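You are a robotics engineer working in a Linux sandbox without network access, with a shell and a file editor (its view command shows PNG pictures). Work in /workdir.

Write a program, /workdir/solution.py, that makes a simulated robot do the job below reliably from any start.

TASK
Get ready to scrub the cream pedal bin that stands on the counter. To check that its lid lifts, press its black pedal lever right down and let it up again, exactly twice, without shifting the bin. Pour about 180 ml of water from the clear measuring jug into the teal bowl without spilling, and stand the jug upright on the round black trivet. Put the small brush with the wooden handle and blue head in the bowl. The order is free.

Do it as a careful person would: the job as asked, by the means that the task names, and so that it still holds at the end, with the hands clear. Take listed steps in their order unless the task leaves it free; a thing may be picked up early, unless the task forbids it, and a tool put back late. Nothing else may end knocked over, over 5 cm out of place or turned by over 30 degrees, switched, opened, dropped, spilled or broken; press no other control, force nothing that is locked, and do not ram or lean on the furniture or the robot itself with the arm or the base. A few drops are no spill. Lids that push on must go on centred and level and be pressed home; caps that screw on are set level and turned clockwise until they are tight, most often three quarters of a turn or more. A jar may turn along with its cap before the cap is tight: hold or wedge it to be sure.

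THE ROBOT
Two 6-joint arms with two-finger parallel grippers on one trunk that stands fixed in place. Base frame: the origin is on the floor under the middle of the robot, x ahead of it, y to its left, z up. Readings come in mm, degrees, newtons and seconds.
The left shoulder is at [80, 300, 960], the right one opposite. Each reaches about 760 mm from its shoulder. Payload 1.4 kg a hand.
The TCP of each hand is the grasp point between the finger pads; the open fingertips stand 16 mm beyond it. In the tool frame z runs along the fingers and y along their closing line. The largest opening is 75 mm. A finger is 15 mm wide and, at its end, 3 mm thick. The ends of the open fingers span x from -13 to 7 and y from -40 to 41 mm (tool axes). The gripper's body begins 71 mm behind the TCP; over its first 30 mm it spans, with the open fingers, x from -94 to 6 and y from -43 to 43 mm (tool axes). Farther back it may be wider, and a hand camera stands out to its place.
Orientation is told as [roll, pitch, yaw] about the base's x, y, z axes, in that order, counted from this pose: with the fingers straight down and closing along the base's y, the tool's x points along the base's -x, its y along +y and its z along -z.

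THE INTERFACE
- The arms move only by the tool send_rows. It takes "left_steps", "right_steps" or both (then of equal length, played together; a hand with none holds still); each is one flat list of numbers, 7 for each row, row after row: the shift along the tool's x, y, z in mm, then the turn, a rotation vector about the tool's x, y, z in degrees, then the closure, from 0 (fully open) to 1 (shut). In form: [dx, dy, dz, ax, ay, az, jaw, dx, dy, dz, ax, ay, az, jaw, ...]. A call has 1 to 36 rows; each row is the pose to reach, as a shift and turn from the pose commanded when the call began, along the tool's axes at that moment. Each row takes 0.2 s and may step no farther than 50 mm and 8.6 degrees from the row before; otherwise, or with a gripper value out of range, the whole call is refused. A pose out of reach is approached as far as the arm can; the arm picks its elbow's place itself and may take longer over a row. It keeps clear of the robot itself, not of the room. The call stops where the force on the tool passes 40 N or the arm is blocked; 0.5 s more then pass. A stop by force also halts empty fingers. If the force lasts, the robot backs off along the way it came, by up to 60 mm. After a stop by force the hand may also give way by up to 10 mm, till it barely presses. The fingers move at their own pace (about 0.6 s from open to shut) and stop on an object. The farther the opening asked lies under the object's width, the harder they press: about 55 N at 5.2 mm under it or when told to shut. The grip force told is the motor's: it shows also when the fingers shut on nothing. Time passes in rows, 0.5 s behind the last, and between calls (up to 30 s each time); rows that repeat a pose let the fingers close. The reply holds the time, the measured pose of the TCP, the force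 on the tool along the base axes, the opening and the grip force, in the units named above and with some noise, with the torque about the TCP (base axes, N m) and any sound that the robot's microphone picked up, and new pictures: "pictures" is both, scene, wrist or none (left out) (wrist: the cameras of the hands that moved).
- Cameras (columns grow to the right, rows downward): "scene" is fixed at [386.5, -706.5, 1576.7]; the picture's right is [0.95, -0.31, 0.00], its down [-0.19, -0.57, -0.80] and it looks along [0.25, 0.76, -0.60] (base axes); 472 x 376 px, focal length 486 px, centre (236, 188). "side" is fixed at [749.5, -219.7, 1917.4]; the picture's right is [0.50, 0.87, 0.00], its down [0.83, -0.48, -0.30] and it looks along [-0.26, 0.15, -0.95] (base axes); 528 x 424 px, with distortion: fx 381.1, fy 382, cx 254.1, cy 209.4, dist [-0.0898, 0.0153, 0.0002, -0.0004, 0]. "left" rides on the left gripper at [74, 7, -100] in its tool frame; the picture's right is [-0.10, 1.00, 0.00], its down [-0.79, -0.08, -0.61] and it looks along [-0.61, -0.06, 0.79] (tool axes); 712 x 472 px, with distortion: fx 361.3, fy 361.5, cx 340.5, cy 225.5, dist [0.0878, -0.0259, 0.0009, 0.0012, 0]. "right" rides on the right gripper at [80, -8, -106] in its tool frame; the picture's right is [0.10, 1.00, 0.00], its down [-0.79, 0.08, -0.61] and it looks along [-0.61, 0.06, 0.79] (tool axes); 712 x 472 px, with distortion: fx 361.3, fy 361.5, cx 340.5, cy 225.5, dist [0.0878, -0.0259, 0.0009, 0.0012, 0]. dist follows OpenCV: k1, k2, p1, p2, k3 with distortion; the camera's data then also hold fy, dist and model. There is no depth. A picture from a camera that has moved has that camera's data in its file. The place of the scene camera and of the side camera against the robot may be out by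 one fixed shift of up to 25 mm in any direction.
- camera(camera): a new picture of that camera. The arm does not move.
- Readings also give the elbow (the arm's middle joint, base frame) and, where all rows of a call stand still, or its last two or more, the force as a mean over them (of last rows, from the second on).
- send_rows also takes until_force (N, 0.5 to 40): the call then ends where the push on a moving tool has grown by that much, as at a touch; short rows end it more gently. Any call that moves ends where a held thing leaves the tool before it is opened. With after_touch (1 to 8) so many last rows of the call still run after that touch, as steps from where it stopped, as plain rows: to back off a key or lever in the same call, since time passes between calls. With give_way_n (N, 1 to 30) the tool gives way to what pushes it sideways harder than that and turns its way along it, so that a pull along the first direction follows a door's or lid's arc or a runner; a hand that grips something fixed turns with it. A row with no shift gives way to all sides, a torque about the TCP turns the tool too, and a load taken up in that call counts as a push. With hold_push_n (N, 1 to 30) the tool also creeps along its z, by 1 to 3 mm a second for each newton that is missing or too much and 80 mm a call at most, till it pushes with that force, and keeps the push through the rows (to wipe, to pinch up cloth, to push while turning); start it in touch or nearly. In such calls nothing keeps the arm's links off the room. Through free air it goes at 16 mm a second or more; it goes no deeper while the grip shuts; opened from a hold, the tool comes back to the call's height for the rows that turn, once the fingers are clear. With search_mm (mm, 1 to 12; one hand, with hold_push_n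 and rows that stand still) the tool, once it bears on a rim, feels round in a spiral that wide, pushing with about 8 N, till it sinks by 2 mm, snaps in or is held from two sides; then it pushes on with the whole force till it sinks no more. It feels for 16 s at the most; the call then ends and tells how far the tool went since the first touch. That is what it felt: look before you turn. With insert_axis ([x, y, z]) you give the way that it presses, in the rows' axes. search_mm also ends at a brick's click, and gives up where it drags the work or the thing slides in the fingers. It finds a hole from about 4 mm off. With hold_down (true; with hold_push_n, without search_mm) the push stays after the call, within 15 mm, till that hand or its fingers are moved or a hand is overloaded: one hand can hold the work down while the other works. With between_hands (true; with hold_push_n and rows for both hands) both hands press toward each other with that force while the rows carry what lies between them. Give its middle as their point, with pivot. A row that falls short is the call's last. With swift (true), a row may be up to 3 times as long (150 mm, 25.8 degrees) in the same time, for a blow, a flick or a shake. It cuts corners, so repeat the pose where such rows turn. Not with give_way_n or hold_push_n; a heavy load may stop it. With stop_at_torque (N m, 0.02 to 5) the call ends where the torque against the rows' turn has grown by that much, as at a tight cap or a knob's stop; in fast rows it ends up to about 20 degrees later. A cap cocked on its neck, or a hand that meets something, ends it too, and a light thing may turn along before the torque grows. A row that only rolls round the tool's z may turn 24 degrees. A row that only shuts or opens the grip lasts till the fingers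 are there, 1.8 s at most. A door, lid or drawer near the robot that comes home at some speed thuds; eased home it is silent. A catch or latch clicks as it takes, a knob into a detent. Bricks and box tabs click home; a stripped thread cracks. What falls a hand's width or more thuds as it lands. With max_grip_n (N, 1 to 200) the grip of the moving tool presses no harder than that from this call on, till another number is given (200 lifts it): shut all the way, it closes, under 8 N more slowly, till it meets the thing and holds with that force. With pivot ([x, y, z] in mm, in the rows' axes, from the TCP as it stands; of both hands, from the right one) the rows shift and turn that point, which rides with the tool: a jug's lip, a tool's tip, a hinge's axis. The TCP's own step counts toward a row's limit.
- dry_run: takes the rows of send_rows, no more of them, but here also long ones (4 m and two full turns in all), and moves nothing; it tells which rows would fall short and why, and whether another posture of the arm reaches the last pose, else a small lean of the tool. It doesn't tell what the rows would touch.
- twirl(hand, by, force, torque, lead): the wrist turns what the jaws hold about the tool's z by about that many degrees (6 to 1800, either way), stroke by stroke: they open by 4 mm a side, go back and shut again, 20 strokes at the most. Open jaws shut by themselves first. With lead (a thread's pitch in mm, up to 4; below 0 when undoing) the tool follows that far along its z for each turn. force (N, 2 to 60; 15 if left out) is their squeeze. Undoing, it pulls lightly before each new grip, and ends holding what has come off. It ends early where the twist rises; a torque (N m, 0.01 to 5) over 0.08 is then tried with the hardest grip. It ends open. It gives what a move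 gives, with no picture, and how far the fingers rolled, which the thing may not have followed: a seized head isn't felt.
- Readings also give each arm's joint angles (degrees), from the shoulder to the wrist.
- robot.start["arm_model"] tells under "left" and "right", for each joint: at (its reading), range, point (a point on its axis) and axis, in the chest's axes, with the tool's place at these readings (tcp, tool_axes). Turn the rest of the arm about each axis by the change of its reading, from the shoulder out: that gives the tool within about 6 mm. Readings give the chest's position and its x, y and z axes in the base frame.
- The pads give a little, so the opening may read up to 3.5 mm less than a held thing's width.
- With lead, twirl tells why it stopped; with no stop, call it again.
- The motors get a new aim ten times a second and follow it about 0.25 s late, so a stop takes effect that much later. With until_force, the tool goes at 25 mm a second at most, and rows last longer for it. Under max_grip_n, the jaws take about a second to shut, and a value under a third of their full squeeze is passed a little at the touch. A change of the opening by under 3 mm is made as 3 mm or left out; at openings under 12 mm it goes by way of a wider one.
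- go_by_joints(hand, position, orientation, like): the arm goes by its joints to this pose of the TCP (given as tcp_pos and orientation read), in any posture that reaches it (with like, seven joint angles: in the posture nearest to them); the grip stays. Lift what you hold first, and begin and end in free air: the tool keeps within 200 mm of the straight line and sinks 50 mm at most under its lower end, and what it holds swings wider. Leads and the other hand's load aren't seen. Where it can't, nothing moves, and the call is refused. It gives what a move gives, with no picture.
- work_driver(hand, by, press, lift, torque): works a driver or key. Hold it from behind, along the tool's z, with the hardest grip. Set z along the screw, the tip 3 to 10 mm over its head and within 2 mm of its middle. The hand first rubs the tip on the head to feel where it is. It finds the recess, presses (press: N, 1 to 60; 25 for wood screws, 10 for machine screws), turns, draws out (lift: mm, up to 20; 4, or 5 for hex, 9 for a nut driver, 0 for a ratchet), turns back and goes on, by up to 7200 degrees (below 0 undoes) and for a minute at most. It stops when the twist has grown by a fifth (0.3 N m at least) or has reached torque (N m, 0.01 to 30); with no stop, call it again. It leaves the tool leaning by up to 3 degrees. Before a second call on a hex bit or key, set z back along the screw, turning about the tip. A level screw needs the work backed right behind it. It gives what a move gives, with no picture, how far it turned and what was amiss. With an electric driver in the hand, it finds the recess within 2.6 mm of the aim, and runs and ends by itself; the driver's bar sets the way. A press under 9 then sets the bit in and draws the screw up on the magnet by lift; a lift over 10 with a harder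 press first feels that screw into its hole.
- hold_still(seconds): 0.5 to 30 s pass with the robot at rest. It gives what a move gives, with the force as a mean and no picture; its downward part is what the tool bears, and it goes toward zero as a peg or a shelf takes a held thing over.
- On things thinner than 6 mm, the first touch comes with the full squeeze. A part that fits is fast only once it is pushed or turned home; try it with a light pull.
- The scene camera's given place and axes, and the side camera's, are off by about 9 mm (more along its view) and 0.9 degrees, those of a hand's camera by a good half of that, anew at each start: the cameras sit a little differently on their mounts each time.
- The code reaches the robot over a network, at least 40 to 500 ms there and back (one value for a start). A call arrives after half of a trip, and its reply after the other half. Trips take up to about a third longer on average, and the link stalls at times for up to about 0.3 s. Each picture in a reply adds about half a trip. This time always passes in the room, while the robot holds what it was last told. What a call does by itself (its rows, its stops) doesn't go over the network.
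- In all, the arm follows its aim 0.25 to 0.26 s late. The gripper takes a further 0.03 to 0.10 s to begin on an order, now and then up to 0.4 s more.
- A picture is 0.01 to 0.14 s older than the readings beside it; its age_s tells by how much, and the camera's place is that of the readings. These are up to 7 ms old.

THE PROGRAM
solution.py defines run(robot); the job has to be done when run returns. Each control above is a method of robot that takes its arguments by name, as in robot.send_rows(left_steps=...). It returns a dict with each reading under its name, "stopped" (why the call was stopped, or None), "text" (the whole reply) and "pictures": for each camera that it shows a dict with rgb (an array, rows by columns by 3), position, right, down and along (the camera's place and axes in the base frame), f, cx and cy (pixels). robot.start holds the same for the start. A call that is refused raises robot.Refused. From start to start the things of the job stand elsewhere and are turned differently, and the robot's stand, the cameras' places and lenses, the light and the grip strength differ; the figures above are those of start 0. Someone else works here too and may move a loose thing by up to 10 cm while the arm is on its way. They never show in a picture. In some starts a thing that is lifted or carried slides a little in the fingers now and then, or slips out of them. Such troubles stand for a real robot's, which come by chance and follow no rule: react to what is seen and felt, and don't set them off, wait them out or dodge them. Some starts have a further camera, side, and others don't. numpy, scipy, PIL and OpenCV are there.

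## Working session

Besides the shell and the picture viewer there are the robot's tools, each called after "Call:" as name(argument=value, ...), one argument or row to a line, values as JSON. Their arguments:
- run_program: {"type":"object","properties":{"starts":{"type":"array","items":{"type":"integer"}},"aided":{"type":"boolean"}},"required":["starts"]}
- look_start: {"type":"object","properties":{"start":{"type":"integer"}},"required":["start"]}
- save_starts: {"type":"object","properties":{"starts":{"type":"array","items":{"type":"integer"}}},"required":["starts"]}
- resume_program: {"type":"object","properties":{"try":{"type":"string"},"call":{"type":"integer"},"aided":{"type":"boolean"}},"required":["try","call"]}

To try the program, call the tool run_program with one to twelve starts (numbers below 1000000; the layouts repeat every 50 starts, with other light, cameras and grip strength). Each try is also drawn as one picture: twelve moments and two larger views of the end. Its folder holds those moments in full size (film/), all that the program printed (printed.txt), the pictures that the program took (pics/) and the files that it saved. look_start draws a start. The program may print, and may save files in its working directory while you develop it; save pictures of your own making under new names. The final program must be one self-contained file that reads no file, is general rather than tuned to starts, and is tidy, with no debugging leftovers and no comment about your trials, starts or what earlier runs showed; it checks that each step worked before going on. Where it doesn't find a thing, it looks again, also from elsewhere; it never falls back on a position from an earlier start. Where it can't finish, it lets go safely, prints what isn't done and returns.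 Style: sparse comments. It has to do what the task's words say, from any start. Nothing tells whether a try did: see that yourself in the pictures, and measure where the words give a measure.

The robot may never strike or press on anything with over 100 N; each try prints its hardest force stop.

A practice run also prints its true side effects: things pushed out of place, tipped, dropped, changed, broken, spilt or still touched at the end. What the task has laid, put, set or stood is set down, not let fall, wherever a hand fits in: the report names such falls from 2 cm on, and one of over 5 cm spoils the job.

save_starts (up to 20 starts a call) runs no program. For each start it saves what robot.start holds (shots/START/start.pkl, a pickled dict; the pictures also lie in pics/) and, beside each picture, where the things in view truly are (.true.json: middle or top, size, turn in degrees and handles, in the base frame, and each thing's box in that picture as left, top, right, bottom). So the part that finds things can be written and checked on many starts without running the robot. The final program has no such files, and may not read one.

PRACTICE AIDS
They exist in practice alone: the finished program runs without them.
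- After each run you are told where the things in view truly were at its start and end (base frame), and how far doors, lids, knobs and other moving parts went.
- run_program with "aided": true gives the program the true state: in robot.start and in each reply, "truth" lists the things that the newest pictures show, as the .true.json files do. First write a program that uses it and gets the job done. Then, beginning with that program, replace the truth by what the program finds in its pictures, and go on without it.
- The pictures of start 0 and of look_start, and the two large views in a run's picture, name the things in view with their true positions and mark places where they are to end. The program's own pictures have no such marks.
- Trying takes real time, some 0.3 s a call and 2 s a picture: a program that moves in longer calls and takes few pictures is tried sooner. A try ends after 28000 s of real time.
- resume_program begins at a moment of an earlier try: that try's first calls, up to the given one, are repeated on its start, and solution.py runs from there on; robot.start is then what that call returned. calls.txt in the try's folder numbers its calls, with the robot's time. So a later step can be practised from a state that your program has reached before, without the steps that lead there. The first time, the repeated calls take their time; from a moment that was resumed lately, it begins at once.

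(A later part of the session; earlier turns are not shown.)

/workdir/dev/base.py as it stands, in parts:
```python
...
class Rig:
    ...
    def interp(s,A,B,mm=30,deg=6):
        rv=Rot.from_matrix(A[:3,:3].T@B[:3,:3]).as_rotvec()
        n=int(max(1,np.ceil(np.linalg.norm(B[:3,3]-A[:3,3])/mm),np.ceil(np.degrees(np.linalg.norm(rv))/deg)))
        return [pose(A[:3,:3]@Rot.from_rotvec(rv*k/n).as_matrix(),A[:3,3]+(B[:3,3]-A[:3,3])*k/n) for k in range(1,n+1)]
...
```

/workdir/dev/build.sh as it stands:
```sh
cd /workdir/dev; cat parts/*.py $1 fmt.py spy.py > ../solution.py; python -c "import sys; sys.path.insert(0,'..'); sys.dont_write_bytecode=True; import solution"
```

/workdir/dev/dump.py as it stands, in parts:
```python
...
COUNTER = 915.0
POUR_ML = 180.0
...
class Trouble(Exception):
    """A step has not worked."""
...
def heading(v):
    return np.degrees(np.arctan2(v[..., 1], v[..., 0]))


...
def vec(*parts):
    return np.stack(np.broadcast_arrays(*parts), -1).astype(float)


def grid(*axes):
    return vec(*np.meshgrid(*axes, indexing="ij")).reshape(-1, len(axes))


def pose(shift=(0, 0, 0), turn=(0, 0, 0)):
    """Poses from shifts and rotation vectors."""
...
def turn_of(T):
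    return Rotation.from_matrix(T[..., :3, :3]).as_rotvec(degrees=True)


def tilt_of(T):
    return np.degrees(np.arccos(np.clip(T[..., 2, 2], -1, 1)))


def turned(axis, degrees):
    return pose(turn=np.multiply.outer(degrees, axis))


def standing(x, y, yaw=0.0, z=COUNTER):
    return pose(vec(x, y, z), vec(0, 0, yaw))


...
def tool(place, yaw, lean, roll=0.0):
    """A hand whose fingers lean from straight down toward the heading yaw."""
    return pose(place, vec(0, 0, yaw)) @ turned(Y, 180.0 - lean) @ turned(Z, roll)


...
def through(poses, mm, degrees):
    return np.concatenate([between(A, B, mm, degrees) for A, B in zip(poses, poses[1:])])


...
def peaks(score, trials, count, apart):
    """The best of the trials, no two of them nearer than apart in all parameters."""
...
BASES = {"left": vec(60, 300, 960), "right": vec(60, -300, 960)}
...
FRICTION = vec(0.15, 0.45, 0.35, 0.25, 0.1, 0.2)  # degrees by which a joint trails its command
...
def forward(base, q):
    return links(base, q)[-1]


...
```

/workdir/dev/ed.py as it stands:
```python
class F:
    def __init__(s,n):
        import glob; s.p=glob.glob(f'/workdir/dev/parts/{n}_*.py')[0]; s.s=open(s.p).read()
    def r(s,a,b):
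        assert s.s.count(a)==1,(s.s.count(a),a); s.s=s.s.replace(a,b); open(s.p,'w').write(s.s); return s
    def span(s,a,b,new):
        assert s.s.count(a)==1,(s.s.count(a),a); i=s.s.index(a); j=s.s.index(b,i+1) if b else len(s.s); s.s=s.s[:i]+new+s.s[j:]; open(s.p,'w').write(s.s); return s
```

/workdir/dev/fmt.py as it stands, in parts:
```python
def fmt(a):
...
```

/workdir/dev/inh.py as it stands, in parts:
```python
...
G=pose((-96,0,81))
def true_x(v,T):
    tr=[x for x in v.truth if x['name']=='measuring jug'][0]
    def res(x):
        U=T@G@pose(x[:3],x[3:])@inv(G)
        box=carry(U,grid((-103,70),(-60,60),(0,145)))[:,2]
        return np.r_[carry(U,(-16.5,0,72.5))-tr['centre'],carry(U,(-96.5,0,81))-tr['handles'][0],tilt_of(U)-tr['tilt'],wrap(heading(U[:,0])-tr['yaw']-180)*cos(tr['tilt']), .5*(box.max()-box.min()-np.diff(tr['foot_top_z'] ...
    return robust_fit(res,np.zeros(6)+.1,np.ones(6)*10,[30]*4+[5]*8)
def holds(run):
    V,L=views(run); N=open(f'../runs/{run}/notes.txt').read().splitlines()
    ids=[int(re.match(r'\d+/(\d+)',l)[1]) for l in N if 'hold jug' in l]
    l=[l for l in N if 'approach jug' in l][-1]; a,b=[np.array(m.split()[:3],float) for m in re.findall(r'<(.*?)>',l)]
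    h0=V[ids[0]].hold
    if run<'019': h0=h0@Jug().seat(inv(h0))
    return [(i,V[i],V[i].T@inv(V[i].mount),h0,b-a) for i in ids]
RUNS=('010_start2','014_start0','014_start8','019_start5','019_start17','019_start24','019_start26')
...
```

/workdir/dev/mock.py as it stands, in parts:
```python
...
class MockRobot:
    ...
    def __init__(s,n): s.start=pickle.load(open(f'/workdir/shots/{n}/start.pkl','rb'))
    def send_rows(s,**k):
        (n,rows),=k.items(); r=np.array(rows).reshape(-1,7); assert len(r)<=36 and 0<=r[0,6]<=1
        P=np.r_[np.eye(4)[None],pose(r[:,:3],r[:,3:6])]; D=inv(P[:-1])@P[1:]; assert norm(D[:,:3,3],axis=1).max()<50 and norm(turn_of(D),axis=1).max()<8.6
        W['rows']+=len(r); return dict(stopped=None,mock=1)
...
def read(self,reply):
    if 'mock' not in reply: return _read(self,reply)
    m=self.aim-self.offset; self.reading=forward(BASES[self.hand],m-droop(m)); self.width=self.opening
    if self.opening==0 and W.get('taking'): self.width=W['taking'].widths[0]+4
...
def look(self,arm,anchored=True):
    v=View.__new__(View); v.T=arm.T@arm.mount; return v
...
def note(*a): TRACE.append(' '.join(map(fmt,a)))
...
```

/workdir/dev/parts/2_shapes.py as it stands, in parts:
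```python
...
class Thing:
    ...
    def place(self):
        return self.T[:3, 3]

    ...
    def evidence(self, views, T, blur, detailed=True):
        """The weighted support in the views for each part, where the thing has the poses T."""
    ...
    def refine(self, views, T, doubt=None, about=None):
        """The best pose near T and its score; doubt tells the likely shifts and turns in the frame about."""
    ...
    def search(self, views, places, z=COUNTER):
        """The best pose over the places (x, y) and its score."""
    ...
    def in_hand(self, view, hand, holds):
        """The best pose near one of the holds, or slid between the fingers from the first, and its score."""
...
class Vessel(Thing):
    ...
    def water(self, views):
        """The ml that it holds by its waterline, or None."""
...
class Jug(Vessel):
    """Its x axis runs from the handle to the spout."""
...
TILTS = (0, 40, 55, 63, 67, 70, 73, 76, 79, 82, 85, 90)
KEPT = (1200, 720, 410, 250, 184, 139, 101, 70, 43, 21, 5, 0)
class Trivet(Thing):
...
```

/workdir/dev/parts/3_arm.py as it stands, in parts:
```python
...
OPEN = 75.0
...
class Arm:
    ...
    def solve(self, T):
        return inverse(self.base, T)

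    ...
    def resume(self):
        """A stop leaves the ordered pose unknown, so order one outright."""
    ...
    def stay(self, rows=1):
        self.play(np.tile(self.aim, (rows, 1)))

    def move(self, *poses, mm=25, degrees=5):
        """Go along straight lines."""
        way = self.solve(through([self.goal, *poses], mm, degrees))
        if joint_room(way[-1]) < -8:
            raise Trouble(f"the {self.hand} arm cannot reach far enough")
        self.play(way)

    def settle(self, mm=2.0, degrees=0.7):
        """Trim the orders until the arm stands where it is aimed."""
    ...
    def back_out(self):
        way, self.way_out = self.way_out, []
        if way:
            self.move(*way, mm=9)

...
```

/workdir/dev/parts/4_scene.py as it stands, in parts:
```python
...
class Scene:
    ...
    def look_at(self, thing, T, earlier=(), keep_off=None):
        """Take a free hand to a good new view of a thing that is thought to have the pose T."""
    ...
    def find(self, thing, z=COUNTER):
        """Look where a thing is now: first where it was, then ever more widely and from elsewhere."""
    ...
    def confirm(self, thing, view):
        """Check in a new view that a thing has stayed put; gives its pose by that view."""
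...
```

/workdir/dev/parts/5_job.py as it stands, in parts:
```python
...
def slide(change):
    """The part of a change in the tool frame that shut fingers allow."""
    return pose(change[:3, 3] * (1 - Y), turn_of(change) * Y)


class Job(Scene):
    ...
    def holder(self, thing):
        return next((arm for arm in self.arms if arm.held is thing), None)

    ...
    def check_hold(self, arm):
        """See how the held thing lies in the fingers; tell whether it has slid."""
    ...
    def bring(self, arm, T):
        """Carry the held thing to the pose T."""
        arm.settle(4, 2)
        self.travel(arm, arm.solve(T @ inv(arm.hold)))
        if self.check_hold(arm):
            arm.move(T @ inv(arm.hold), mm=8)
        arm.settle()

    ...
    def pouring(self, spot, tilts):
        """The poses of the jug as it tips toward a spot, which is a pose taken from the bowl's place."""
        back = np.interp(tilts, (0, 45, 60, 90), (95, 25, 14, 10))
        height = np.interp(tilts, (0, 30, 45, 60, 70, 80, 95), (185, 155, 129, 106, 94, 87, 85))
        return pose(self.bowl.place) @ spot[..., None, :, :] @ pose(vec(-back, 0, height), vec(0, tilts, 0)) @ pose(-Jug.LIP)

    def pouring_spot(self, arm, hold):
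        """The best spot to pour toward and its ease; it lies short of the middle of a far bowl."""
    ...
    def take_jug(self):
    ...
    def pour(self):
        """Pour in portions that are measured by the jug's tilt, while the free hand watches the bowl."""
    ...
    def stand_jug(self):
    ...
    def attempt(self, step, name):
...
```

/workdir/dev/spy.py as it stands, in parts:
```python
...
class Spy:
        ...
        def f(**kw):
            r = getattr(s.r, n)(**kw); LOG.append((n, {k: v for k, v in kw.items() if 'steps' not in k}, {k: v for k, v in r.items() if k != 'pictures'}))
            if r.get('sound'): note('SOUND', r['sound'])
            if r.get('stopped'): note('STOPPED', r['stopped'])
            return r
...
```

```bash
cd /workdir/dev; cat > t36.py <<'E'
from inh import *
j=Jug()
for run in RUNS:
    print(run)
    for i,v,A,h0,g in holds(run)[:8]:
        def slid(x): return A@pose(x*(1-Y),x*Y)@h0
        d=vec(.5,.2,.5,.4,.5,.2)
        def rel(T): c=inv(A@h0@G)@T@G; return fmt([int(round(a)) for a in (c[1,3],c[2,3],turn_of(c)[0])])
        T0,s0=j.refine([v],A@h0,d,A)
        s,ac,r=grid(np.arange(0,22,1.2),np.arange(-4,4.1,1.3),np.arange(-6,7,1.5)).T
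        tr=A@h0@G@pose(vec(0,ac,-s),vec(r,0,0))@inv(G); sc=j.evidence([v],tr,1.5).mean(1)
        def P(x): return A@h0@G@pose(vec(0,x[...,1],-x[...,0]),vec(x[...,2],0,0))@inv(G)
        xs=peaks(lambda x:j.evidence([v],P(x),1.5).mean(1),vec(s,ac,r),6,2.5)
        T,s1=max((j.refine([v],P(x),d,A) for x in xs),key=lambda f:f[1])
        t=true_x(v,pose(g)@A@h0)
        print('  ',i,'true',fmt([int(round(a)) for a in t[1:4]]),'stay',rel(T0),'%.2f'%s0,'best',rel(T),'%+.2f'%(s1-s0))
E
time python t36.py
```

```text
010_start2
   44 true [-2 -3 1] stay [-2 1 0] 0.34 best [-2 1 0] -0.00
   46 true [0 -1 -1] stay [-2 1 0] 0.32 best [-3 0 0] -0.01
   48 true [1 -5 0] stay [-3 0 0] 0.33 best [-4 1 0] +0.00
   51 true [1 -2 0] stay [-2 1 0] 0.35 best [-3 2 0] -0.00
   54 true [2 -2 -1] stay [-2 2 0] 0.36 best [-2 2 0] -0.00
   57 true [1 -2 -1] stay [-2 1 0] 0.34 best [-2 1 0] +0.00
   64 true [1 -9 0] stay [0 2 1] 0.21 best [0 -5 -1] +0.12
   66 true [1 -9 1] stay [0 2 0] 0.18 best [0 -5 -2] +0.18
014_start0
   20 true [-4 -1 1] stay [-2 -3 -2] 0.20 best [-2 -3 -2] -0.00
   22 true [-4 0 1] stay [-1 0 -1] 0.18 best [-1 0 -1] -0.00
   24 true [-3 -4 1] stay [-1 0 -2] 0.21 best [-3 0 -2] -0.00
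   27 true [-3 -5 2] stay [4 -4 3] 0.29 best [4 -2 3] +0.01
   30 true [-6 -10 4] stay [0 1 -1] 0.13 best [1 -11 5] +0.15
   34 true [-6 -9 5] stay [1 2 0] 0.12 best [0 -11 5] +0.17
   36 true [-5 -8 4] stay [0 2 1] 0.14 best [1 -12 5] +0.18
014_start8
   20 true [-1 -2 -2] stay [2 0 2] 0.37 best [3 0 2] +0.00
   22 true [-2 -5 -1] stay [-1 1 0] 0.30 best [5 0 2] +0.01
   24 true [1 -5 -1] stay [1 1 1] 0.34 best [2 0 2] +0.01
   27 true [0 -4 -1] stay [1 1 1] 0.37 best [0 1 1] +0.00
   30 true [1 -4 -1] stay [1 1 2] 0.37 best [1 1 1] -0.00
   33 true [0 -4 -1] stay [2 1 1] 0.36 best [5 0 2] +0.01
   36 true [0 -4 -1] stay [2 1 1] 0.34 best [5 0 2] +0.03
   40 true [0 -3 -1] stay [0 0 1] 0.33 best [4 0 1] +0.02
019_start5
   20 true [-3 -3 0] stay [0 -1 2] 0.35 best [-2 -1 2] +0.02
   22 true [-5 -5 0] stay [0 -1 3] 0.35 best [3 -7 6] +0.01
   24 true [-3 -5 -1] stay [-2 1 1] 0.35 best [-3 1 1] +0.01
   30 true [-5 -5 0] stay [-2 -1 2] 0.34 best [-2 -1 2] +0.00
   32 true [-4 -5 -2] stay [0 -1 2] 0.36 best [-2 -1 2] +0.01
   38 true [-4 -4 0] stay [-1 -1 2] 0.33 best [-3 0 2] +0.02
   40 true [-4 -4 -1] stay [0 0 2] 0.35 best [-4 0 1] +0.01
   46 true [-4 -4 -1] stay [-1 -1 3] 0.31 best [4 -1 4] +0.02
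019_start17
   20 true [-2 -4 1] stay [-2 -2 -2] 0.15 best [-3 0 -8] +0.05
   22 true [-1 -2 -1] stay [-2 -1 -1] 0.23 best [-4 -2 -6] +0.01
   26 true [-1 -3 1] stay [-2 -2 -2] 0.16 best [-4 -2 -6] +0.04
   28 true [0 -6 1] stay [0 -2 1] 0.13 best [-4 -9 -6] +0.07
   31 true [-1 -3 0] stay [0 -1 1] 0.14 best [-4 -8 -6] +0.06
   34 true [-2 -5 0] stay [-1 -1 1] 0.16 best [-3 -3 -7] +0.02
   37 true [-1 -6 0] stay [-3 -2 -2] 0.17 best [-2 -3 -8] +0.01
019_start24
   20 true [1 -5 1] stay [0 -1 1] 0.30 best [0 -1 0] +0.00
   22 true [1 -2 0] stay [0 0 0] 0.27 best [0 0 0] -0.01
   24 true [3 -7 3] stay [-1 0 1] 0.31 best [-1 -1 1] +0.00
   27 true [2 -4 0] stay [-1 0 1] 0.31 best [0 -1 1] +0.00
   30 true [2 -4 1] stay [-1 0 0] 0.32 best [-1 0 0] -0.00
   33 true [2 -4 0] stay [0 -1 1] 0.32 best [0 -1 1] -0.00
019_start26
   20 true [0 -4 1] stay [-1 0 1] 0.28 best [-1 0 1] -0.00
   28 true [1 -3 1] stay [1 0 -1] 0.25 best [-3 -2 -5] -0.02
   31 true [-1 -3 -1] stay [0 1 -1] 0.28 best [0 1 -1] +0.00
   34 true [-1 -4 1] stay [0 0 -2] 0.28 best [0 0 -2] -0.00
real	0m33.516s
user	0m33.182s
sys	0m0.592s
```

```bash
cd /workdir; grep -E "look_at|confirm|take_|pour |lay |stand |find|gripped|in bowl|put" runs/019_start5/notes.txt | cut -c1-130 | awk 'NR<24 || NR>30'; sed -n 1,200p dev/mock.py
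```

```text
24/9 look_at bin left 1.0 -20.0 28.0 1.1 17.0 
26/10 look_at bin right 1.0 50.0 21.0 1.1 17.0 
28/11 find bin <721.6 245.5 915.7 y-0.4 t0.0> 0.46 [0.29 0.28 0.81 0.46] TRUE<720 250 1087 y-90 t0>
31/12 confirm bin <725.6 244.9 914.8 y-0.2 t0.0> 0.50 4.5 [0.40 0.29 0.84 0.47] TRUE<720 250 1087 y-90 t0>
34/13 confirm bin <726.4 244.4 915.6 y-0.5 t0.0> 0.51 7.4 [0.46 0.18 0.80 0.60] TRUE<720 250 1087 y-90 t0>
43/13 look_at bowl right 1.0 30.0 21.0 1.1 6.0 
45/14 look_at bowl left 1.0 -40.0 21.0 1.1 17.0 
47/15 find bowl <630.9 26.5 916.1 y0.0 t0.0> 0.59 [0.40 0.46 0.68 0.82] TRUE<630 30 949 y-90 t0>
47/15 look_at jug right 0.92 -10.0 21.0 1.1 17.0 
49/16 look_at jug right 0.92 20.0 21.0 1.1 6.0 
51/17 find jug <737.2 -285.7 913.6 y-83.3 t0.0> 0.35 [0.30 0.15 0.55 0.19 0.05 0.86] TRUE<737 -283 915 y-83 t0>
51/17 take_jug [-26.0 -118.3 19.4 -127.6] 
55/18 confirm jug <739.6 -286.0 914.7 y-82.6 t0.0> 0.33 3.2 [0.26 0.25 0.00 0.38 0.12 0.97] TRUE<737 -283 915 y-83 t0>
61/19 confirm jug <738.5 -284.4 914.8 y-83.7 t0.0> 0.36 3.0 [0.34 0.25 0.25 0.32 -0.01 1.00] TRUE<737 -283 915 y-83 t0>
65/19 gripped jug 9.7 <-93.5 -9.3 81.2 y-87.5 t111.9> TRUE<737 -283 916 y-83 t1>
68/20 pour <-0.0 -0.0 0.0 y-40.0 t0.0> 36.8 
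68/20 look_at bowl left 1.0 -60.0 14.0 1.7 17.0 
70/21 confirm bowl <632.5 24.8 914.6 y-0.0 t0.0> 0.58 2.8 [0.47 0.46 0.66 0.74] TRUE<630 30 949 y-90 t0>
80/22 look_at bowl left 0.43 -60.0 14.0 1.7 17.0 
81/23 confirm bowl <636.0 19.8 912.4 y-0.0 t0.0> 0.40 9.1 [0.26 0.30 0.36 0.69] TRUE<630 30 949 y-90 t0>
89/26 confirm bowl <634.1 22.3 913.4 y-0.0 t0.0> 0.42 3.2 [0.39 0.25 0.24 0.79] TRUE<630 30 949 y-90 t0>
92/26 look_at bowl left 0.50 -60.0 14.0 2.1 -6.0 
94/27 look_at bowl left 0.50 -60.0 14.0 2.1 -6.0 
116/34 look_at bowl left 0.50 -60.0 14.0 1.7 6.0 
117/35 look_at bowl left 0.50 -60.0 14.0 1.7 6.0 
118/36 find bowl <632.5 24.7 914.5 y0.0 t0.0> 0.54 [0.40 0.50 0.43 0.84] TRUE<630 30 949 y-90 t0>
118/36 pour <-0.0 -0.0 0.0 y-40.0 t0.0> 37.2 
118/36 look_at bowl left 0.50 -60.0 14.0 1.7 6.0 
119/37 confirm bowl <632.8 24.5 914.7 y0.0 t0.0> 0.54 0.44 [0.40 0.51 0.43 0.84] TRUE<630 30 949 y-90 t0>
122/38 look_at bowl left 0.43 -60.0 14.0 1.7 6.0 
123/39 confirm bowl <632.8 23.7 914.0 y-0.0 t0.0> 0.52 1.2 [0.39 0.48 0.41 0.79] TRUE<630 30 949 y-90 t0>
131/42 confirm bowl <633.8 22.3 913.5 y-0.0 t0.0> 0.51 1.8 [0.36 0.49 0.39 0.80] TRUE<630 30 949 y-90 t0>
134/42 look_at bowl left 0.14 -50.0 21.0 2.1 6.0 
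136/43 look_at bowl left 0.14 -50.0 14.0 2.1 -6.0 
138/44 find bowl <633.6 23.5 913.9 y-0.0 t0.0> 0.49 [0.38 0.42 0.33 0.82] TRUE<630 30 949 y-90 t0>
138/44 pour <-0.0 -0.0 0.0 y-40.0 t0.0> 37.5 
138/44 look_at bowl left 0.14 -50.0 21.0 2.1 17.0 
140/45 confirm bowl <633.4 24.4 913.3 y-0.0 t0.0> 0.48 1.1 [0.41 0.44 0.27 0.81] TRUE<630 30 949 y-90 t0>
145/46 look_at bowl left 0.43 -60.0 14.0 1.7 6.0 
147/47 confirm bowl <632.8 23.5 913.8 y-0.0 t0.0> 0.48 0.79 [0.36 0.36 0.38 0.82] TRUE<630 30 949 y-90 t0>
155/50 confirm bowl <633.9 22.4 913.5 y-0.0 t0.0> 0.49 1.6 [0.37 0.38 0.39 0.83] TRUE<630 30 949 y-90 t0>
158/50 stand <0.0 0.0 933.0 y-30.0 t0.0> 49.7 
162/51 look_at trivet left 0.79 -60.0 14.0 1.1 17.0 
164/52 look_at trivet left 0.79 -50.0 28.0 1.7 17.0 
166/53 find trivet <560.1 -193.9 914.9 y90.9 t0.0> 0.40 [0.90 -0.23 0.63 0.72 -0.01] TRUE<560 -190 924 y-90 t0>
170/54 put jug <560.1 -193.9 933.0 y-30.0 t0.0> <561.0 -193.0 934.8 y-29.9 t0.6> TRUE<560 -191 935 y-27 t2>
174/55 look_at jug left 1.0 -50.0 21.0 1.1 17.0 
176/56 look_at jug right 1.0 20.0 21.0 1.1 17.0 
178/57 find jug <559.8 -194.5 933.8 y-27.1 t0.0> 0.32 [0.27 0.10 0.32 0.22 0.00 0.98] TRUE<560 -192 933 y-27 t0>
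178/57 STEP putting the brush in the bowl 
178/57 look_at bowl left 1.0 -20.0 28.0 1.1 17.0 
180/58 look_at bowl right 1.0 30.0 28.0 1.7 17.0 
182/59 find bowl <631.3 26.2 915.5 y-0.0 t0.0> 0.62 [0.45 0.49 0.70 0.84] TRUE<630 30 949 y-90 t0>
182/59 look_at brush right 1.0 20.0 42.0 1.4 17.0 
184/60 look_at brush right 1.0 10.0 21.0 1.1 17.0 
186/61 find brush <623.8 -50.9 914.6 y-0.4 t0.0> 0.69 [0.74 0.89 0.58 0.54] TRUE<624 -48 916 y0 t0>
186/61 take_brush left 42.1 [-135.0 0.00 55.0] 
192/62 confirm brush <625.3 -51.7 913.8 y-0.5 t0.0> 0.61 1.9 [0.50 0.89 0.53 0.53] TRUE<624 -48 916 y0 t0>
195/63 confirm brush <626.7 -51.5 914.1 y-0.4 t0.0> 0.57 2.7 [0.51 0.89 0.43 0.43] TRUE<624 -48 916 y0 t0>
199/63 gripped brush 16.1 <-144.2 0.2 15.5 y-179.6 t124.7> TRUE<624 -48 916 y0 t0>
201/64 lay -30 50.3 
206/66 confirm bowl <633.0 25.7 915.5 y-0.0 t0.0> 0.62 1.8 [0.37 0.50 0.75 0.84] TRUE<630 30 949 y-90 t0>
208/66 put brush <651.6 14.9 947.9 y-30.0 t19.3> <652.4 14.3 947.4 y-30.0 t18.9> TRUE<650 22 948 y-29 t19>
212/67 look_at brush left 0.57 -30.0 28.0 1.1 17.0 
214/68 look_at brush right 0.57 50.0 28.0 1.4 17.0 
216/69 in bowl brush <647.2 20.9 940.5 y-29.3 t23.7> 0.56 [0.54 0.85 0.42 0.44] [35.7 -16.9 14.1] TRUE<648 23 940 y-29 t24>
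exec(open("/workdir/dev/lib.py").read())
import traceback
W={}; TRACE=[]
class MockRobot:
    class Refused(Exception): pass
    def __init__(s,n): s.start=pickle.load(open(f'/workdir/shots/{n}/start.pkl','rb'))
    def send_rows(s,**k):
        (n,rows),=k.items(); r=np.array(rows).reshape(-1,7); assert len(r)<=36 and 0<=r[0,6]<=1
        P=np.r_[np.eye(4)[None],pose(r[:,:3],r[:,3:6])]; D=inv(P[:-1])@P[1:]; assert norm(D[:,:3,3],axis=1).max()<50 and norm(turn_of(D),axis=1).max()<8.6
        W['rows']+=len(r); return dict(stopped=None,mock=1)
_read=Arm.read
def read(self,reply):
    if 'mock' not in reply: return _read(self,reply)
    m=self.aim-self.offset; self.reading=forward(BASES[self.hand],m-droop(m)); self.width=self.opening
    if self.opening==0 and W.get('taking'): self.width=W['taking'].widths[0]+4
Arm.read=read
_take=Job.take
def take(self,arm,thing,*a): W['taking']=thing; _take(self,arm,thing,*a)
Job.take=take
_put=Job.put
def put(self,arm,T): W[arm.held.name]=T; _put(self,arm,T)
Job.put=put
def look(self,arm,anchored=True):
    v=View.__new__(View); v.T=arm.T@arm.mount; return v
Scene.look=look
Thing.search=lambda s,*a,**k:(W[s.name],.4)
Thing.refine=lambda s,v,T,*a,**k:((T if a else W[s.name]),.4)
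Thing.evidence=lambda s,v,T,*a,**k:-norm((T-W[s.name])[...,:3,3],axis=-1)[...,None]*np.ones(2)
Thing.in_hand=lambda s,v,h,holds:(h@holds[1],.4)
Jug.water=lambda s,*a:250.
def bw(s,*a): return W['levels'].pop(0) if W['levels'] else 180.
Bowl.water=bw
def survey(self):
    for arm in self.arms:
        p,yaw,lean,roll=SURVEY[0]; arm.move(pose((-10,0,max(0,COUNTER+55-arm.T[2,3])))@arm.T,tool(p*vec(1,arm.side,1),yaw,lean,roll))
        v=View(self.robot.start['pictures'][arm.hand]); v.joints,v.width=arm.joints,75; arm.adopt(v); arm.blank=v
    for t in self.things: t.T=W[t.name]
Scene.survey=survey
def note(*a): TRACE.append(' '.join(map(fmt,a)))
def pedal(a): return ''
def world(n,seed):
    t=start_truth(n); W.clear(); W.update(rows=0,levels=[120.,179.],jug=standing(*t['jug']),bowl=standing(*t['bowl']),trivet=standing(*t['trivet']),bin=standing(*t['bin']),brush=standing(*t['brush'])@pose(74*X))
    if not seed: return ''
    r=np.random.default_rng(seed*100+n); C=dict(jug=Jug,bowl=Bowl,trivet=Trivet,brush=Brush,bin=Bin); name=['jug','bowl','trivet','brush'][seed%4]
    sol=lambda k,T:np.array([(*carry(T,(x,y,0))[:2],rad) for x,y,rad,h in C[k].solids])
    oth=np.concatenate([sol(k,W[k]) for k in C if k!=name])
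    for i in range(999):
        a=r.uniform(0,360); d=r.uniform(40,100)*vec(cos(a),sin(a),0); T=pose(d)@W[name]; s=sol(name,T)
        if (cdist(s[:,:2],oth[:,:2])-s[:,2:]-oth[:,2]).min()>0 and (s[:,0]-s[:,2]).min()>t['bowl'][0]-(200 if name=='brush' else 180) and (s[:,0]+s[:,2]).max()<t['bowl'][0]+185: W[name]=T; return f'{name}{d[:2].round()}'
    return 'none'
if __name__=='__main__':
  for seed in eval(sys.argv[2]):
    for n in eval(sys.argv[1]):
        try: w=world(n,seed)
        except KeyError: continue
        TRACE.clear(); t=time.time(); out=[]; _print=print; print=lambda *a:out.append(a[0])
        try: run(MockRobot(n))
        except Exception: out.append(traceback.format_exc()[-600:])
        print=_print
        tr=[l for l in TRACE if l.startswith('TROUBLE')]; shown=min([float(l.split()[3]) for l in TRACE if l.startswith('look_at')]); rt=max(int(l.split()[2]) for l in TRACE if l.startswith('route'))
        if out or tr or len(sys.argv)>3: print(n,seed,w,'%.0fs'%(time.time()-t),W['rows'],'shown',shown,'route',rt,sorted(set(tr)),[o for o in out if 'Not done' not in o])
        if sys.argv[-1]=='v': print('\n'.join(TRACE))
```

```bash
cd /workdir/dev; cp -r parts parts_019; cat > /tmp/e.py <<'E'
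import sys; sys.path.insert(0,'/workdir/dev')
from ed import F
f=F(2)
f.r('''    def __init__(self):
        self.T, self.views = None, []
''','''    def __init__(self):
        self.T, self.views, self.floor = None, [], COUNTER
''')
f.r('def search(self, views, places, z=COUNTER):','def search(self, views, places):')
f.r('standing(*x.T, 0, z), 3.0','standing(*x.T, 0, self.floor), 3.0').r('3, 40)[0], 0, z) @ self.turns','3, 40)[0], 0, self.floor) @ self.turns')
f.span('    def in_hand(self','class Vessel','''    def in_hand(self, view, hand, first_hold, hold):
        """Its new hold if the view from the hand shows clearly that it has slid, else None."""
        grip = pose(inv(first_hold)[:3, 3])

        def slid(x):
            return hand @ first_hold @ grip @ pose(x[..., :3], x[..., 3:]) @ inv(grip)

        def fit(T):
            return self.refine([view], T, vec(0.5, 0.2, 0.5, 0.4, 0.5, 0.2), hand)

        slides = peaks(lambda x: self.evidence([view], slid(x), 1.5).mean(1), self.slides, 6, 2.5)
        T, score = max((fit(slid(x)) for x in slides), key=lambda found: found[1])
        note("hold", self.name, T, score, fit(hand @ hold)[1], (inv(hand @ first_hold @ grip) @ T @ grip)[:3, 3], turn_of(inv(hand @ first_hold) @ T))
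        if score < max(self.enough, fit(hand @ hold)[1] + 0.08):
            return None
        return slide(inv(hand) @ T @ inv(first_hold)) @ first_hold


''')
f.r('''def balls(points, radius):''','''def slide(change):
    """The part of a change in the tool frame that shut fingers allow."""
    return pose(change[:3, 3] * (1 - Y), turn_of(change) * Y)


def balls(points, radius):''')
f.r('''    doubt = vec(2, 2, 0.5, 0, 0, 0)
''','''    doubt = vec(2, 2, 0.5, 0, 0, 0)
    weights = vec(1, 1, 0.4, 0.4)
''')
f.r('slides = grid(np.arange(-3, 20, 1.2), np.arange(-9, 10, 1.5), np.arange(-4, 13, 1.2))','slides = grid(0, np.arange(-4, 4.5, 1.3), np.arange(-24, 1, 1.2), np.arange(-7.5, 8, 1.5), 0, 0)')
f.r('''    slides = grid(np.arange(-8, 9, 4), np.arange(-24, 25, 1.5), np.arange(-8, 9, 4))
''','''    slides = grid(np.arange(-8, 13, 4), 0, (-6, -3, 0), 0, np.arange(-6, 28, 1.5), 0)
''')
f.r('''    doubt = vec(2, 2, 0.2, 0, 0, 1.2)
''','''    doubt = vec(2, 2, 0.2, 0, 0, 1.2)
    weights = vec(0.4, 0.4, 1, 1)
''')
f.r('''    doubt = vec(2, 2, 0.2, 0, 0, 0.7)
''','''    doubt = vec(2, 2, 0.2, 0, 0, 0.7)
    weights = vec(1, 1, 0.4, 1)
''')
f.r('''    weights = np.ones(4)
''','')
f.r('''    turns = turned(Z, np.arange(0, 180, 4))
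    doubt = vec(2, 2, 0.2, 0, 0, 1.5)
''','''    turns = turned(Z, np.arange(0, 180, 4))
''')

f=F(3)
f.span('    def play(self','    def resume','''    @property
    def friction(self):
        return FRICTION * (self.held.drag if self.held else 1)

    def play(self, way, push=0.0):
        """Go through these joint angles, a row each."""
        orders, leads = self.orders(way, push), []
        for q in way:
            self.sense = np.clip(self.sense + (q - self.aim) / 0.4, -1, 1)
            self.trim = self.trim * np.exp(-abs(q - self.aim).max() / 25)
            self.aim = q
            leads.append(self.trim + self.friction * self.sense)
        for part in np.array_split(np.arange(len(way)), -(-len(way) // 33)):
            rows = (orders + leads)[[*part, part[-1]]]
            if self.held:
                # A loaded arm trails so far that it counts as blocked unless a call ends without the lead.
                rows = np.vstack([rows, rows[-1], orders[part[-1]]])
            self.send(through([self.sent, *forward(BASES[self.hand], rows)], 48, 8.3))
        if self.held and self.width < self.held.widths[0]:
            raise Trouble(f"the {self.held.name} slipped from the fingers")

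    def send(self, poses):
        for part in np.array_split(poses, -(-len(poses) // 36)):
            steps = inv(self.sent) @ part
            rows = np.c_[steps[:, :3, 3], turn_of(steps), np.full(len(part), 1 - self.opening / OPEN)]
            reply = self.robot.send_rows(**{self.hand + "_steps": rows.ravel().tolist()})
            self.read(reply)
            self.sent = part[-1]
            if reply["stopped"]:
                self.resume()
                raise Trouble(reply["stopped"])

''')
f.r('''            lead = FRICTION * self.sense + 0.8 * (self.aim - self.q)
            self.sense = np.clip(lead / FRICTION, -1, 1)
            self.trim = np.clip(self.trim + lead - FRICTION * self.sense, -2.5, 2.5)
''','''            lead = self.friction * self.sense + 0.8 * (self.aim - self.q)
            self.sense = np.clip(lead / self.friction, -1, 1)
            self.trim = np.clip(self.trim + lead - self.friction * self.sense, -2.5, 2.5)
''')
f=F(2)
f.r('''    enough = 0.24
    prints = []
''','''    enough = 0.24
    drag = 1.0  # how much holding it raises the joints' friction
    prints = []
''')
f.r('''    widths = (5, 14)
''','''    widths = (5, 14)
    drag = 1.5
''')

f=F(4)
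f.r('def find(self, thing, z=COUNTER):','def find(self, thing):').r('WORKTOP[near], z)','WORKTOP[near])').r('< 130], thing.place[2])','< 130])')

f=F(5)
f.span('READY = 42.0','class Job','\n\n')
f.span('    def check_hold','    def bring','''    def check_hold(self, arm):
        """See how the held thing lies in the fingers; tell whether it has slid."""
        hold = arm.held.in_hand(self.look(arm, False), arm.T, arm.first_hold, arm.hold)
        if hold is not None:
            note("SLID")
            arm.hold = hold
        return hold is not None

''')
f.span('    def pour(self)','    def stand_jug','''    def pour(self):
        """Tip the jug to the tilt at which it keeps just the rest, while the free hand watches the bowl."""
        jug, bowl = self.jug, self.bowl
        if self.poured > POUR_ML - 10:
            return
        self.find(bowl)
        arm = self.holder(jug) or self.take_jug()
        spot, ease = self.pouring_spot(arm, arm.hold)
        note("pour", spot, ease)
        if ease < 0:
            raise Trouble("the bowl is out of reach")

        def hands(start, end, step):
            return self.pouring(spot, np.linspace(start, end, int(abs(end - start) / step) + 2)) @ inv(arm.hold)

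        def tilt_keeping(ml):
            return np.interp(ml, KEPT[::-1], TILTS[::-1])

        def watch_bowl():
            sweep = arm.balls(arm.solve(hands(0, 90, 17))).reshape(-1, 4)
            return self.confirm(bowl, self.look_at(bowl, bowl.T, keep_off=sweep))

        bowl.T = watch_bowl()
        self.bring(arm, self.pouring(spot, [0])[0])
        watch_bowl()
        ready = tilt_keeping(jug.ml) - 10
        arm.way_out = list(hands(ready, 0, 4))
        arm.move(*hands(0, ready, 3), mm=12)
        if self.check_hold(arm):
            arm.move(*hands(ready, ready, 1), mm=4)
        arm.settle(3, 1)
        watch_bowl()
        tilt, lag = ready, 0.0
        for short in (25, 0, 0, 0):
            missing = POUR_ML - self.poured
            if missing > short + 6:
                start, tilt = tilt, tilt_keeping(jug.ml - missing + short) + lag
                arm.way_out = list(hands(tilt, 0, 2))
                arm.move(*hands(start, tilt, 0.4))
                arm.stay(15)
                lag = tilt - tilt_of(arm.T @ arm.hold)
                portion = max(0, jug.ml - np.interp(tilt - lag, TILTS, KEPT))
                self.poured, jug.ml = self.poured + portion, jug.ml - portion
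                note("tilt", "jug", arm.T @ arm.hold, arm.goal @ arm.hold, self.poured, jug.ml); self.look(arm, False); note("tilt", "jug")
        arm.stay(15)
        arm.back_out()
        if self.poured < POUR_ML - 10:
            raise Trouble(f"only {self.poured:.0f} ml came out")

    def check_water(self):
        """Read the bowl's level, and pour again if it is clearly short."""
        for _ in range(3):
            self.find(self.bowl)
            level = self.bowl.water(self.bowl.views)
            if level is None:
                raise Trouble("no water shows in the bowl")
            if level > POUR_ML - 22:
                break
            self.poured = level
            self.pour()
            self.stand_jug()
        if abs(level - POUR_ML) > 30:
            raise Trouble(f"the bowl holds about {level:.0f} ml")

''')
f.r('''        self.find(jug, z=Trivet.TOP)
''','''        jug.floor = Trivet.TOP
        self.find(jug)
''')
f.r('''        note('final level', bowl.water(bowl.views))
''','')
f.r('grasp = tool((along, 0, 0), yaw, lean)','grasp = tool((along, 0, -2), yaw, lean)')
f.r('''                thing.T = standing(*T[:2, 3], heading(T[:, 0]))
''','''                thing.T, thing.floor = standing(*T[:2, 3], heading(T[:, 0])), COUNTER
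''')
f.r('''        job.attempt(job.lay_brush,''','''        job.attempt(job.check_water, "getting the bowl's level to 180 ml")
        job.attempt(job.lay_brush,''')
E
python /tmp/e.py; sed -i 's/^Thing.in_hand=.*/Thing.in_hand=lambda s,*a:None/; s/levels=\[120.,179.\]/levels=[130.] if seed>9 else []/' mock.py; sh build.sh && python mock.py '(0,5,26,17)' '(0,)' a
```

```text
0 0  2s 849 shown 0.57 route 1 [] []
5 0  2s 956 shown 0.43 route 33 [] []
26 0  2s 869 shown 0.57 route 0 [] []
17 0  2s 849 shown 0.64 route 9 [] []
```

Call:
run_program(
  starts=[26,55,102,29],
  aided=true,
)

```text
start 26: the program ran to its end; ended at 427 s after 190 calls; force stops 0; side effects: none; picture: runs/020_start26/film.png
truly, at the start (base frame, mm): pedal middle [570.0, 350.0, 954.0], turned to -0.0 degrees (shut 0.0, open 6.0); measuring jug middle [730.0, -65.0, 987.0], turned -90.0 degrees; teal bowl middle [630.0, 130.0, 949.0], turned -90.0 degrees; trivet top [544.0, -167.0, 933.0], turned -90.0 degrees; pastry brush middle [550.0, 52.0, 921.0], turned 0.0 degrees; trivet middle [544.0, -167.0, 924.0], turned -90.0 degrees; mushroom gills middle [563.0, -434.0, 940.0], turned -90.0 degrees; mushroom gills middle [571.0, -424.0, 940.0], turned -90.0 degrees; mushroom gills middle [562.0, -456.0, 940.0], turned -90.0 degrees; mushroom gills middle [590.0, -421.0, 940.0], turned -90.0 degrees; mushroom gills middle [566.0, -472.0, 940.0], turned -90.0 degrees; portobello mushroom middle [590.0, -450.0, 933.0], turned -90.0 degrees; mushroom gills middle [609.0, -424.0, 940.0], turned -90.0 degrees; mushroom stem middle [590.0, -450.0, 951.0], turned -90.0 degrees; mushroom gills middle [578.0, -478.0, 940.0], turned -90.0 degrees; mushroom gills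 middle [617.0, -434.0, 940.0], turned -90.0 degrees
truly, at the end (base frame, mm): pedal middle [570.0, 350.0, 954.0], turned to -0.0 degrees (shut 0.0, open 6.0); measuring jug middle [556.0, -182.0, 1005.0], turned -67.0 degrees; teal bowl middle [630.0, 130.0, 949.0], turned -90.0 degrees; trivet top [544.0, -167.0, 933.0], turned -90.0 degrees; pastry brush middle [589.0, 145.0, 978.0], turned -19.0 degrees; mushroom gills middle [562.0, -456.0, 940.0], turned -90.0 degrees; mushroom gills middle [563.0, -434.0, 940.0], turned -90.0 degrees; mushroom gills middle [566.0, -472.0, 940.0], turned -90.0 degrees; mushroom gills middle [571.0, -424.0, 940.0], turned -90.0 degrees; mushroom gills middle [578.0, -478.0, 940.0], turned -90.0 degrees; mushroom stem middle [590.0, -450.0, 951.0], turned -90.0 degrees; mushroom gills middle [590.0, -421.0, 940.0], turned -90.0 degrees; portobello mushroom middle [590.0, -450.0, 933.0], turned -90.0 degrees; mushroom gills middle [602.0, -478.0, 940.0], turned -90.0 degrees; mushroom gills middle [609.0, -424.0, 940.0], turned -90.0 degrees; mushroom gills middle [614.0, -472.0, 940.0], turned -90.0 degrees
truly, parts that move: pedal turns from 0 (shut) to 6 (open) degrees: -0 at the start, -0 to 6.5 on the way, -0 at the end; pedal bin lid turns from 0 (shut) to 94 (open) degrees: -0 at the start, -0 to -0 on the way, -0 at the end; top kitchen unit drawer slides from 0 (shut) to 635 (open) mm: 0 at the start, 0 to 0 on the way, 0 at the end

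start 55: the program ran to its end; ended at 425 s after 180 calls; force stops 0; side effects: none; picture: runs/020_start55/film.png
truly, at the start (base frame, mm): pedal middle [570.0, 250.0, 954.0], turned to -0.0 degrees (shut 0.0, open 6.0); measuring jug middle [735.0, -267.0, 987.0], turned 97.0 degrees; teal bowl middle [630.0, 30.0, 949.0], turned -90.0 degrees; trivet top [560.0, -190.0, 933.0], turned -90.0 degrees; pastry brush middle [550.0, -48.0, 921.0], turned 0.0 degrees; trivet middle [560.0, -190.0, 924.0], turned -90.0 degrees; pedal bin middle [720.0, 250.0, 1087.0], turned -90.0 degrees; mushroom gills middle [571.0, -524.0, 940.0], turned -90.0 degrees; mushroom gills middle [563.0, -534.0, 940.0], turned -90.0 degrees; mushroom gills middle [590.0, -521.0, 940.0], turned -90.0 degrees; mushroom gills middle [562.0, -556.0, 940.0], turned -90.0 degrees; front right burner knob middle [574.0, 620.0, 848.0], turned to 0.0 degrees (shut 0.0, open 190.0); mushroom gills middle [609.0, -524.0, 940.0], turned -90.0 degrees; mushroom gills middle [566.0, -572.0, 940.0], turned -90.0 degrees; portobello mushroom middle [590.0, -550.0, 933.0], turned -90.0 degrees; mushroom stem middle [590.0, -550.0, 951.0], turned -90.0 degrees
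truly, at the end (base frame, mm): pedal middle [570.0, 250.0, 954.0], turned to -0.0 degrees (shut 0.0, open 6.0); measuring jug middle [547.0, -187.0, 1005.0], turned 148.0 degrees; teal bowl middle [630.0, 30.0, 949.0], turned -90.0 degrees; trivet top [560.0, -190.0, 933.0], turned -90.0 degrees; pastry brush middle [591.0, 53.0, 977.0], turned -30.0 degrees; mushroom gills middle [563.0, -534.0, 940.0], turned -90.0 degrees; mushroom gills middle [562.0, -556.0, 940.0], turned -90.0 degrees; mushroom gills middle [571.0, -524.0, 940.0], turned -90.0 degrees; mushroom gills middle [566.0, -572.0, 940.0], turned -90.0 degrees; mushroom gills middle [590.0, -521.0, 940.0], turned -90.0 degrees; mushroom stem middle [590.0, -550.0, 951.0], turned -90.0 degrees; mushroom gills middle [578.0, -578.0, 940.0], turned -90.0 degrees; portobello mushroom middle [590.0, -550.0, 933.0], turned -90.0 degrees; mushroom gills middle [609.0, -524.0, 940.0], turned -90.0 degrees; mushroom gills middle [602.0, -578.0, 940.0], turned -90.0 degrees; mushroom gills middle [617.0, -534.0, 940.0], turned -90.0 degrees
truly, parts that move: pedal turns from 0 (shut) to 6 (open) degrees: -0 at the start, -0 to 6.5 on the way, -0 at the end; front right burner knob turns from 0 (shut) to 190 (open) degrees: 0 at the start, 0 to 0 on the way, 0 at the end; pedal bin lid turns from 0 (shut) to 94 (open) degrees: -0 at the start, -0 to -0 on the way, -0 at the end; top kitchen unit drawer slides from 0 (shut) to 635 (open) mm: 0 at the start, 0 to 0 on the way, 0 at the end; second kitchen unit drawer slides from 0 (shut) to 635 (open) mm: 0 at the start, 0 to 0 on the way, 0 at the end

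start 102: the program ran to its end; ended at 344 s after 156 calls; force stops 0; side effects: none; picture: runs/020_start102/film.png
truly, at the start (base frame, mm): pedal middle [470.0, 250.0, 954.0], turned to -0.0 degrees (shut 0.0, open 6.0); measuring jug middle [630.0, -165.0, 987.0], turned -90.0 degrees; teal bowl middle [530.0, 30.0, 949.0], turned -90.0 degrees; trivet top [441.0, -260.0, 933.0], turned -177.0 degrees; pastry brush middle [450.0, -48.0, 921.0], turned 0.0 degrees; mushroom gills middle [463.0, -534.0, 940.0], turned -90.0 degrees; mushroom gills middle [462.0, -556.0, 940.0], turned -90.0 degrees; mushroom gills middle [471.0, -524.0, 940.0], turned -90.0 degrees; mushroom gills middle [466.0, -572.0, 940.0], turned -90.0 degrees; mushroom gills middle [490.0, -521.0, 940.0], turned -90.0 degrees; mushroom stem middle [490.0, -550.0, 951.0], turned -90.0 degrees; portobello mushroom middle [490.0, -550.0, 933.0], turned -90.0 degrees; mushroom gills middle [478.0, -578.0, 940.0], turned -90.0 degrees; mushroom gills middle [509.0, -524.0, 940.0], turned -90.0 degrees; trivet middle [441.0, -260.0, 924.0], turned -177.0 degrees; mushroom gills middle [502.0, -578.0, 940.0], turned -90.0 degrees
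truly, at the end (base frame, mm): pedal middle [470.0, 250.0, 954.0], turned to -0.0 degrees (shut 0.0, open 6.0); measuring jug middle [451.0, -272.0, 1005.0], turned -52.0 degrees; teal bowl middle [530.0, 30.0, 949.0], turned -90.0 degrees; trivet top [441.0, -260.0, 933.0], turned -177.0 degrees; pastry brush middle [491.0, 51.0, 977.0], turned -29.0 degrees; mushroom gills middle [463.0, -534.0, 940.0], turned -90.0 degrees; mushroom gills middle [471.0, -524.0, 940.0], turned -90.0 degrees; mushroom gills middle [462.0, -556.0, 940.0], turned -90.0 degrees; mushroom gills middle [490.0, -521.0, 940.0], turned -90.0 degrees; mushroom gills middle [466.0, -572.0, 940.0], turned -90.0 degrees; mushroom stem middle [490.0, -550.0, 951.0], turned -90.0 degrees; mushroom gills middle [509.0, -524.0, 940.0], turned -90.0 degrees; portobello mushroom middle [490.0, -550.0, 933.0], turned -90.0 degrees; trivet middle [441.0, -260.0, 924.0], turned -177.0 degrees; mushroom gills middle [478.0, -578.0, 940.0], turned -90.0 degrees; mushroom gills middle [517.0, -534.0, 940.0], turned -90.0 degrees
truly, parts that move: pedal turns from 0 (shut) to 6 (open) degrees: -0 at the start, -0 to 6.5 on the way, -0 at the end; pedal bin lid turns from 0 (shut) to 94 (open) degrees: -0 at the start, -0 to -0 on the way, -0 at the end; top kitchen unit drawer slides from 0 (shut) to 635 (open) mm: 0 at the start, 0 to 0 on the way, 0 at the end; second kitchen unit drawer slides from 0 (shut) to 635 (open) mm: 0 at the start, 0 to 0 on the way, 0 at the end; kitchen timer dial turns from 0 (shut) to 355 (open) degrees: 0 at the start, 0 to 0 on the way, 0 at the end; back right burner knob turns from 0 (shut) to 190 (open) degrees: 0 at the start, 0 to 0 on the way, 0 at the end

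start 29: the program ran to its end; ended at 333 s after 164 calls; force stops 0; side effects: none; picture: runs/020_start29/film.png
truly, at the start (base frame, mm): pedal middle [570.0, 250.0, 954.0], turned to -0.0 degrees (shut 0.0, open 6.0); measuring jug middle [752.0, -182.0, 987.0], turned -90.0 degrees; teal bowl middle [630.0, 30.0, 949.0], turned -90.0 degrees; trivet top [572.0, -283.0, 933.0], turned -99.0 degrees; pastry brush middle [550.0, -48.0, 921.0], turned 0.0 degrees; trivet middle [572.0, -283.0, 924.0], turned -99.0 degrees; pedal bin middle [720.0, 250.0, 1087.0], turned -90.0 degrees; mushroom gills middle [571.0, -524.0, 940.0], turned -90.0 degrees; mushroom gills middle [563.0, -534.0, 940.0], turned -90.0 degrees; mushroom gills middle [590.0, -521.0, 940.0], turned -90.0 degrees; mushroom gills middle [562.0, -556.0, 940.0], turned -90.0 degrees; front right burner knob middle [574.0, 620.0, 848.0], turned to 0.0 degrees (shut 0.0, open 190.0); mushroom gills middle [609.0, -524.0, 940.0], turned -90.0 degrees; mushroom gills middle [566.0, -572.0, 940.0], turned -90.0 degrees; portobello mushroom middle [590.0, -550.0, 933.0], turned -90.0 degrees; mushroom stem middle [590.0, -550.0, 951.0], turned -90.0 degrees
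truly, at the end (base frame, mm): pedal middle [570.0, 250.0, 954.0], turned to -0.0 degrees (shut 0.0, open 6.0); measuring jug middle [575.0, -301.0, 1005.0], turned -70.0 degrees; teal bowl middle [630.0, 30.0, 949.0], turned -90.0 degrees; trivet top [572.0, -283.0, 933.0], turned -99.0 degrees; pastry brush middle [591.0, 53.0, 977.0], turned -30.0 degrees; mushroom gills middle [563.0, -534.0, 940.0], turned -90.0 degrees; mushroom gills middle [562.0, -556.0, 940.0], turned -90.0 degrees; mushroom gills middle [571.0, -524.0, 940.0], turned -90.0 degrees; mushroom gills middle [566.0, -572.0, 940.0], turned -90.0 degrees; mushroom gills middle [590.0, -521.0, 940.0], turned -90.0 degrees; mushroom stem middle [590.0, -550.0, 951.0], turned -90.0 degrees; mushroom gills middle [578.0, -578.0, 940.0], turned -90.0 degrees; portobello mushroom middle [590.0, -550.0, 933.0], turned -90.0 degrees; trivet middle [572.0, -283.0, 924.0], turned -99.0 degrees; mushroom gills middle [609.0, -524.0, 940.0], turned -90.0 degrees; mushroom gills middle [602.0, -578.0, 940.0], turned -90.0 degrees
truly, parts that move: pedal turns from 0 (shut) to 6 (open) degrees: -0 at the start, -0 to 6.5 on the way, -0 at the end; front right burner knob turns from 0 (shut) to 190 (open) degrees: 0 at the start, 0 to 0 on the way, 0 at the end; pedal bin lid turns from 0 (shut) to 94 (open) degrees: -0 at the start, -0 to -0 on the way, -0 at the end; top kitchen unit drawer slides from 0 (shut) to 635 (open) mm: 0 at the start, 0 to 0 on the way, 0 at the end; second kitchen unit drawer slides from 0 (shut) to 635 (open) mm: 0 at the start, 0 to 0 on the way, 0 at the end
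```

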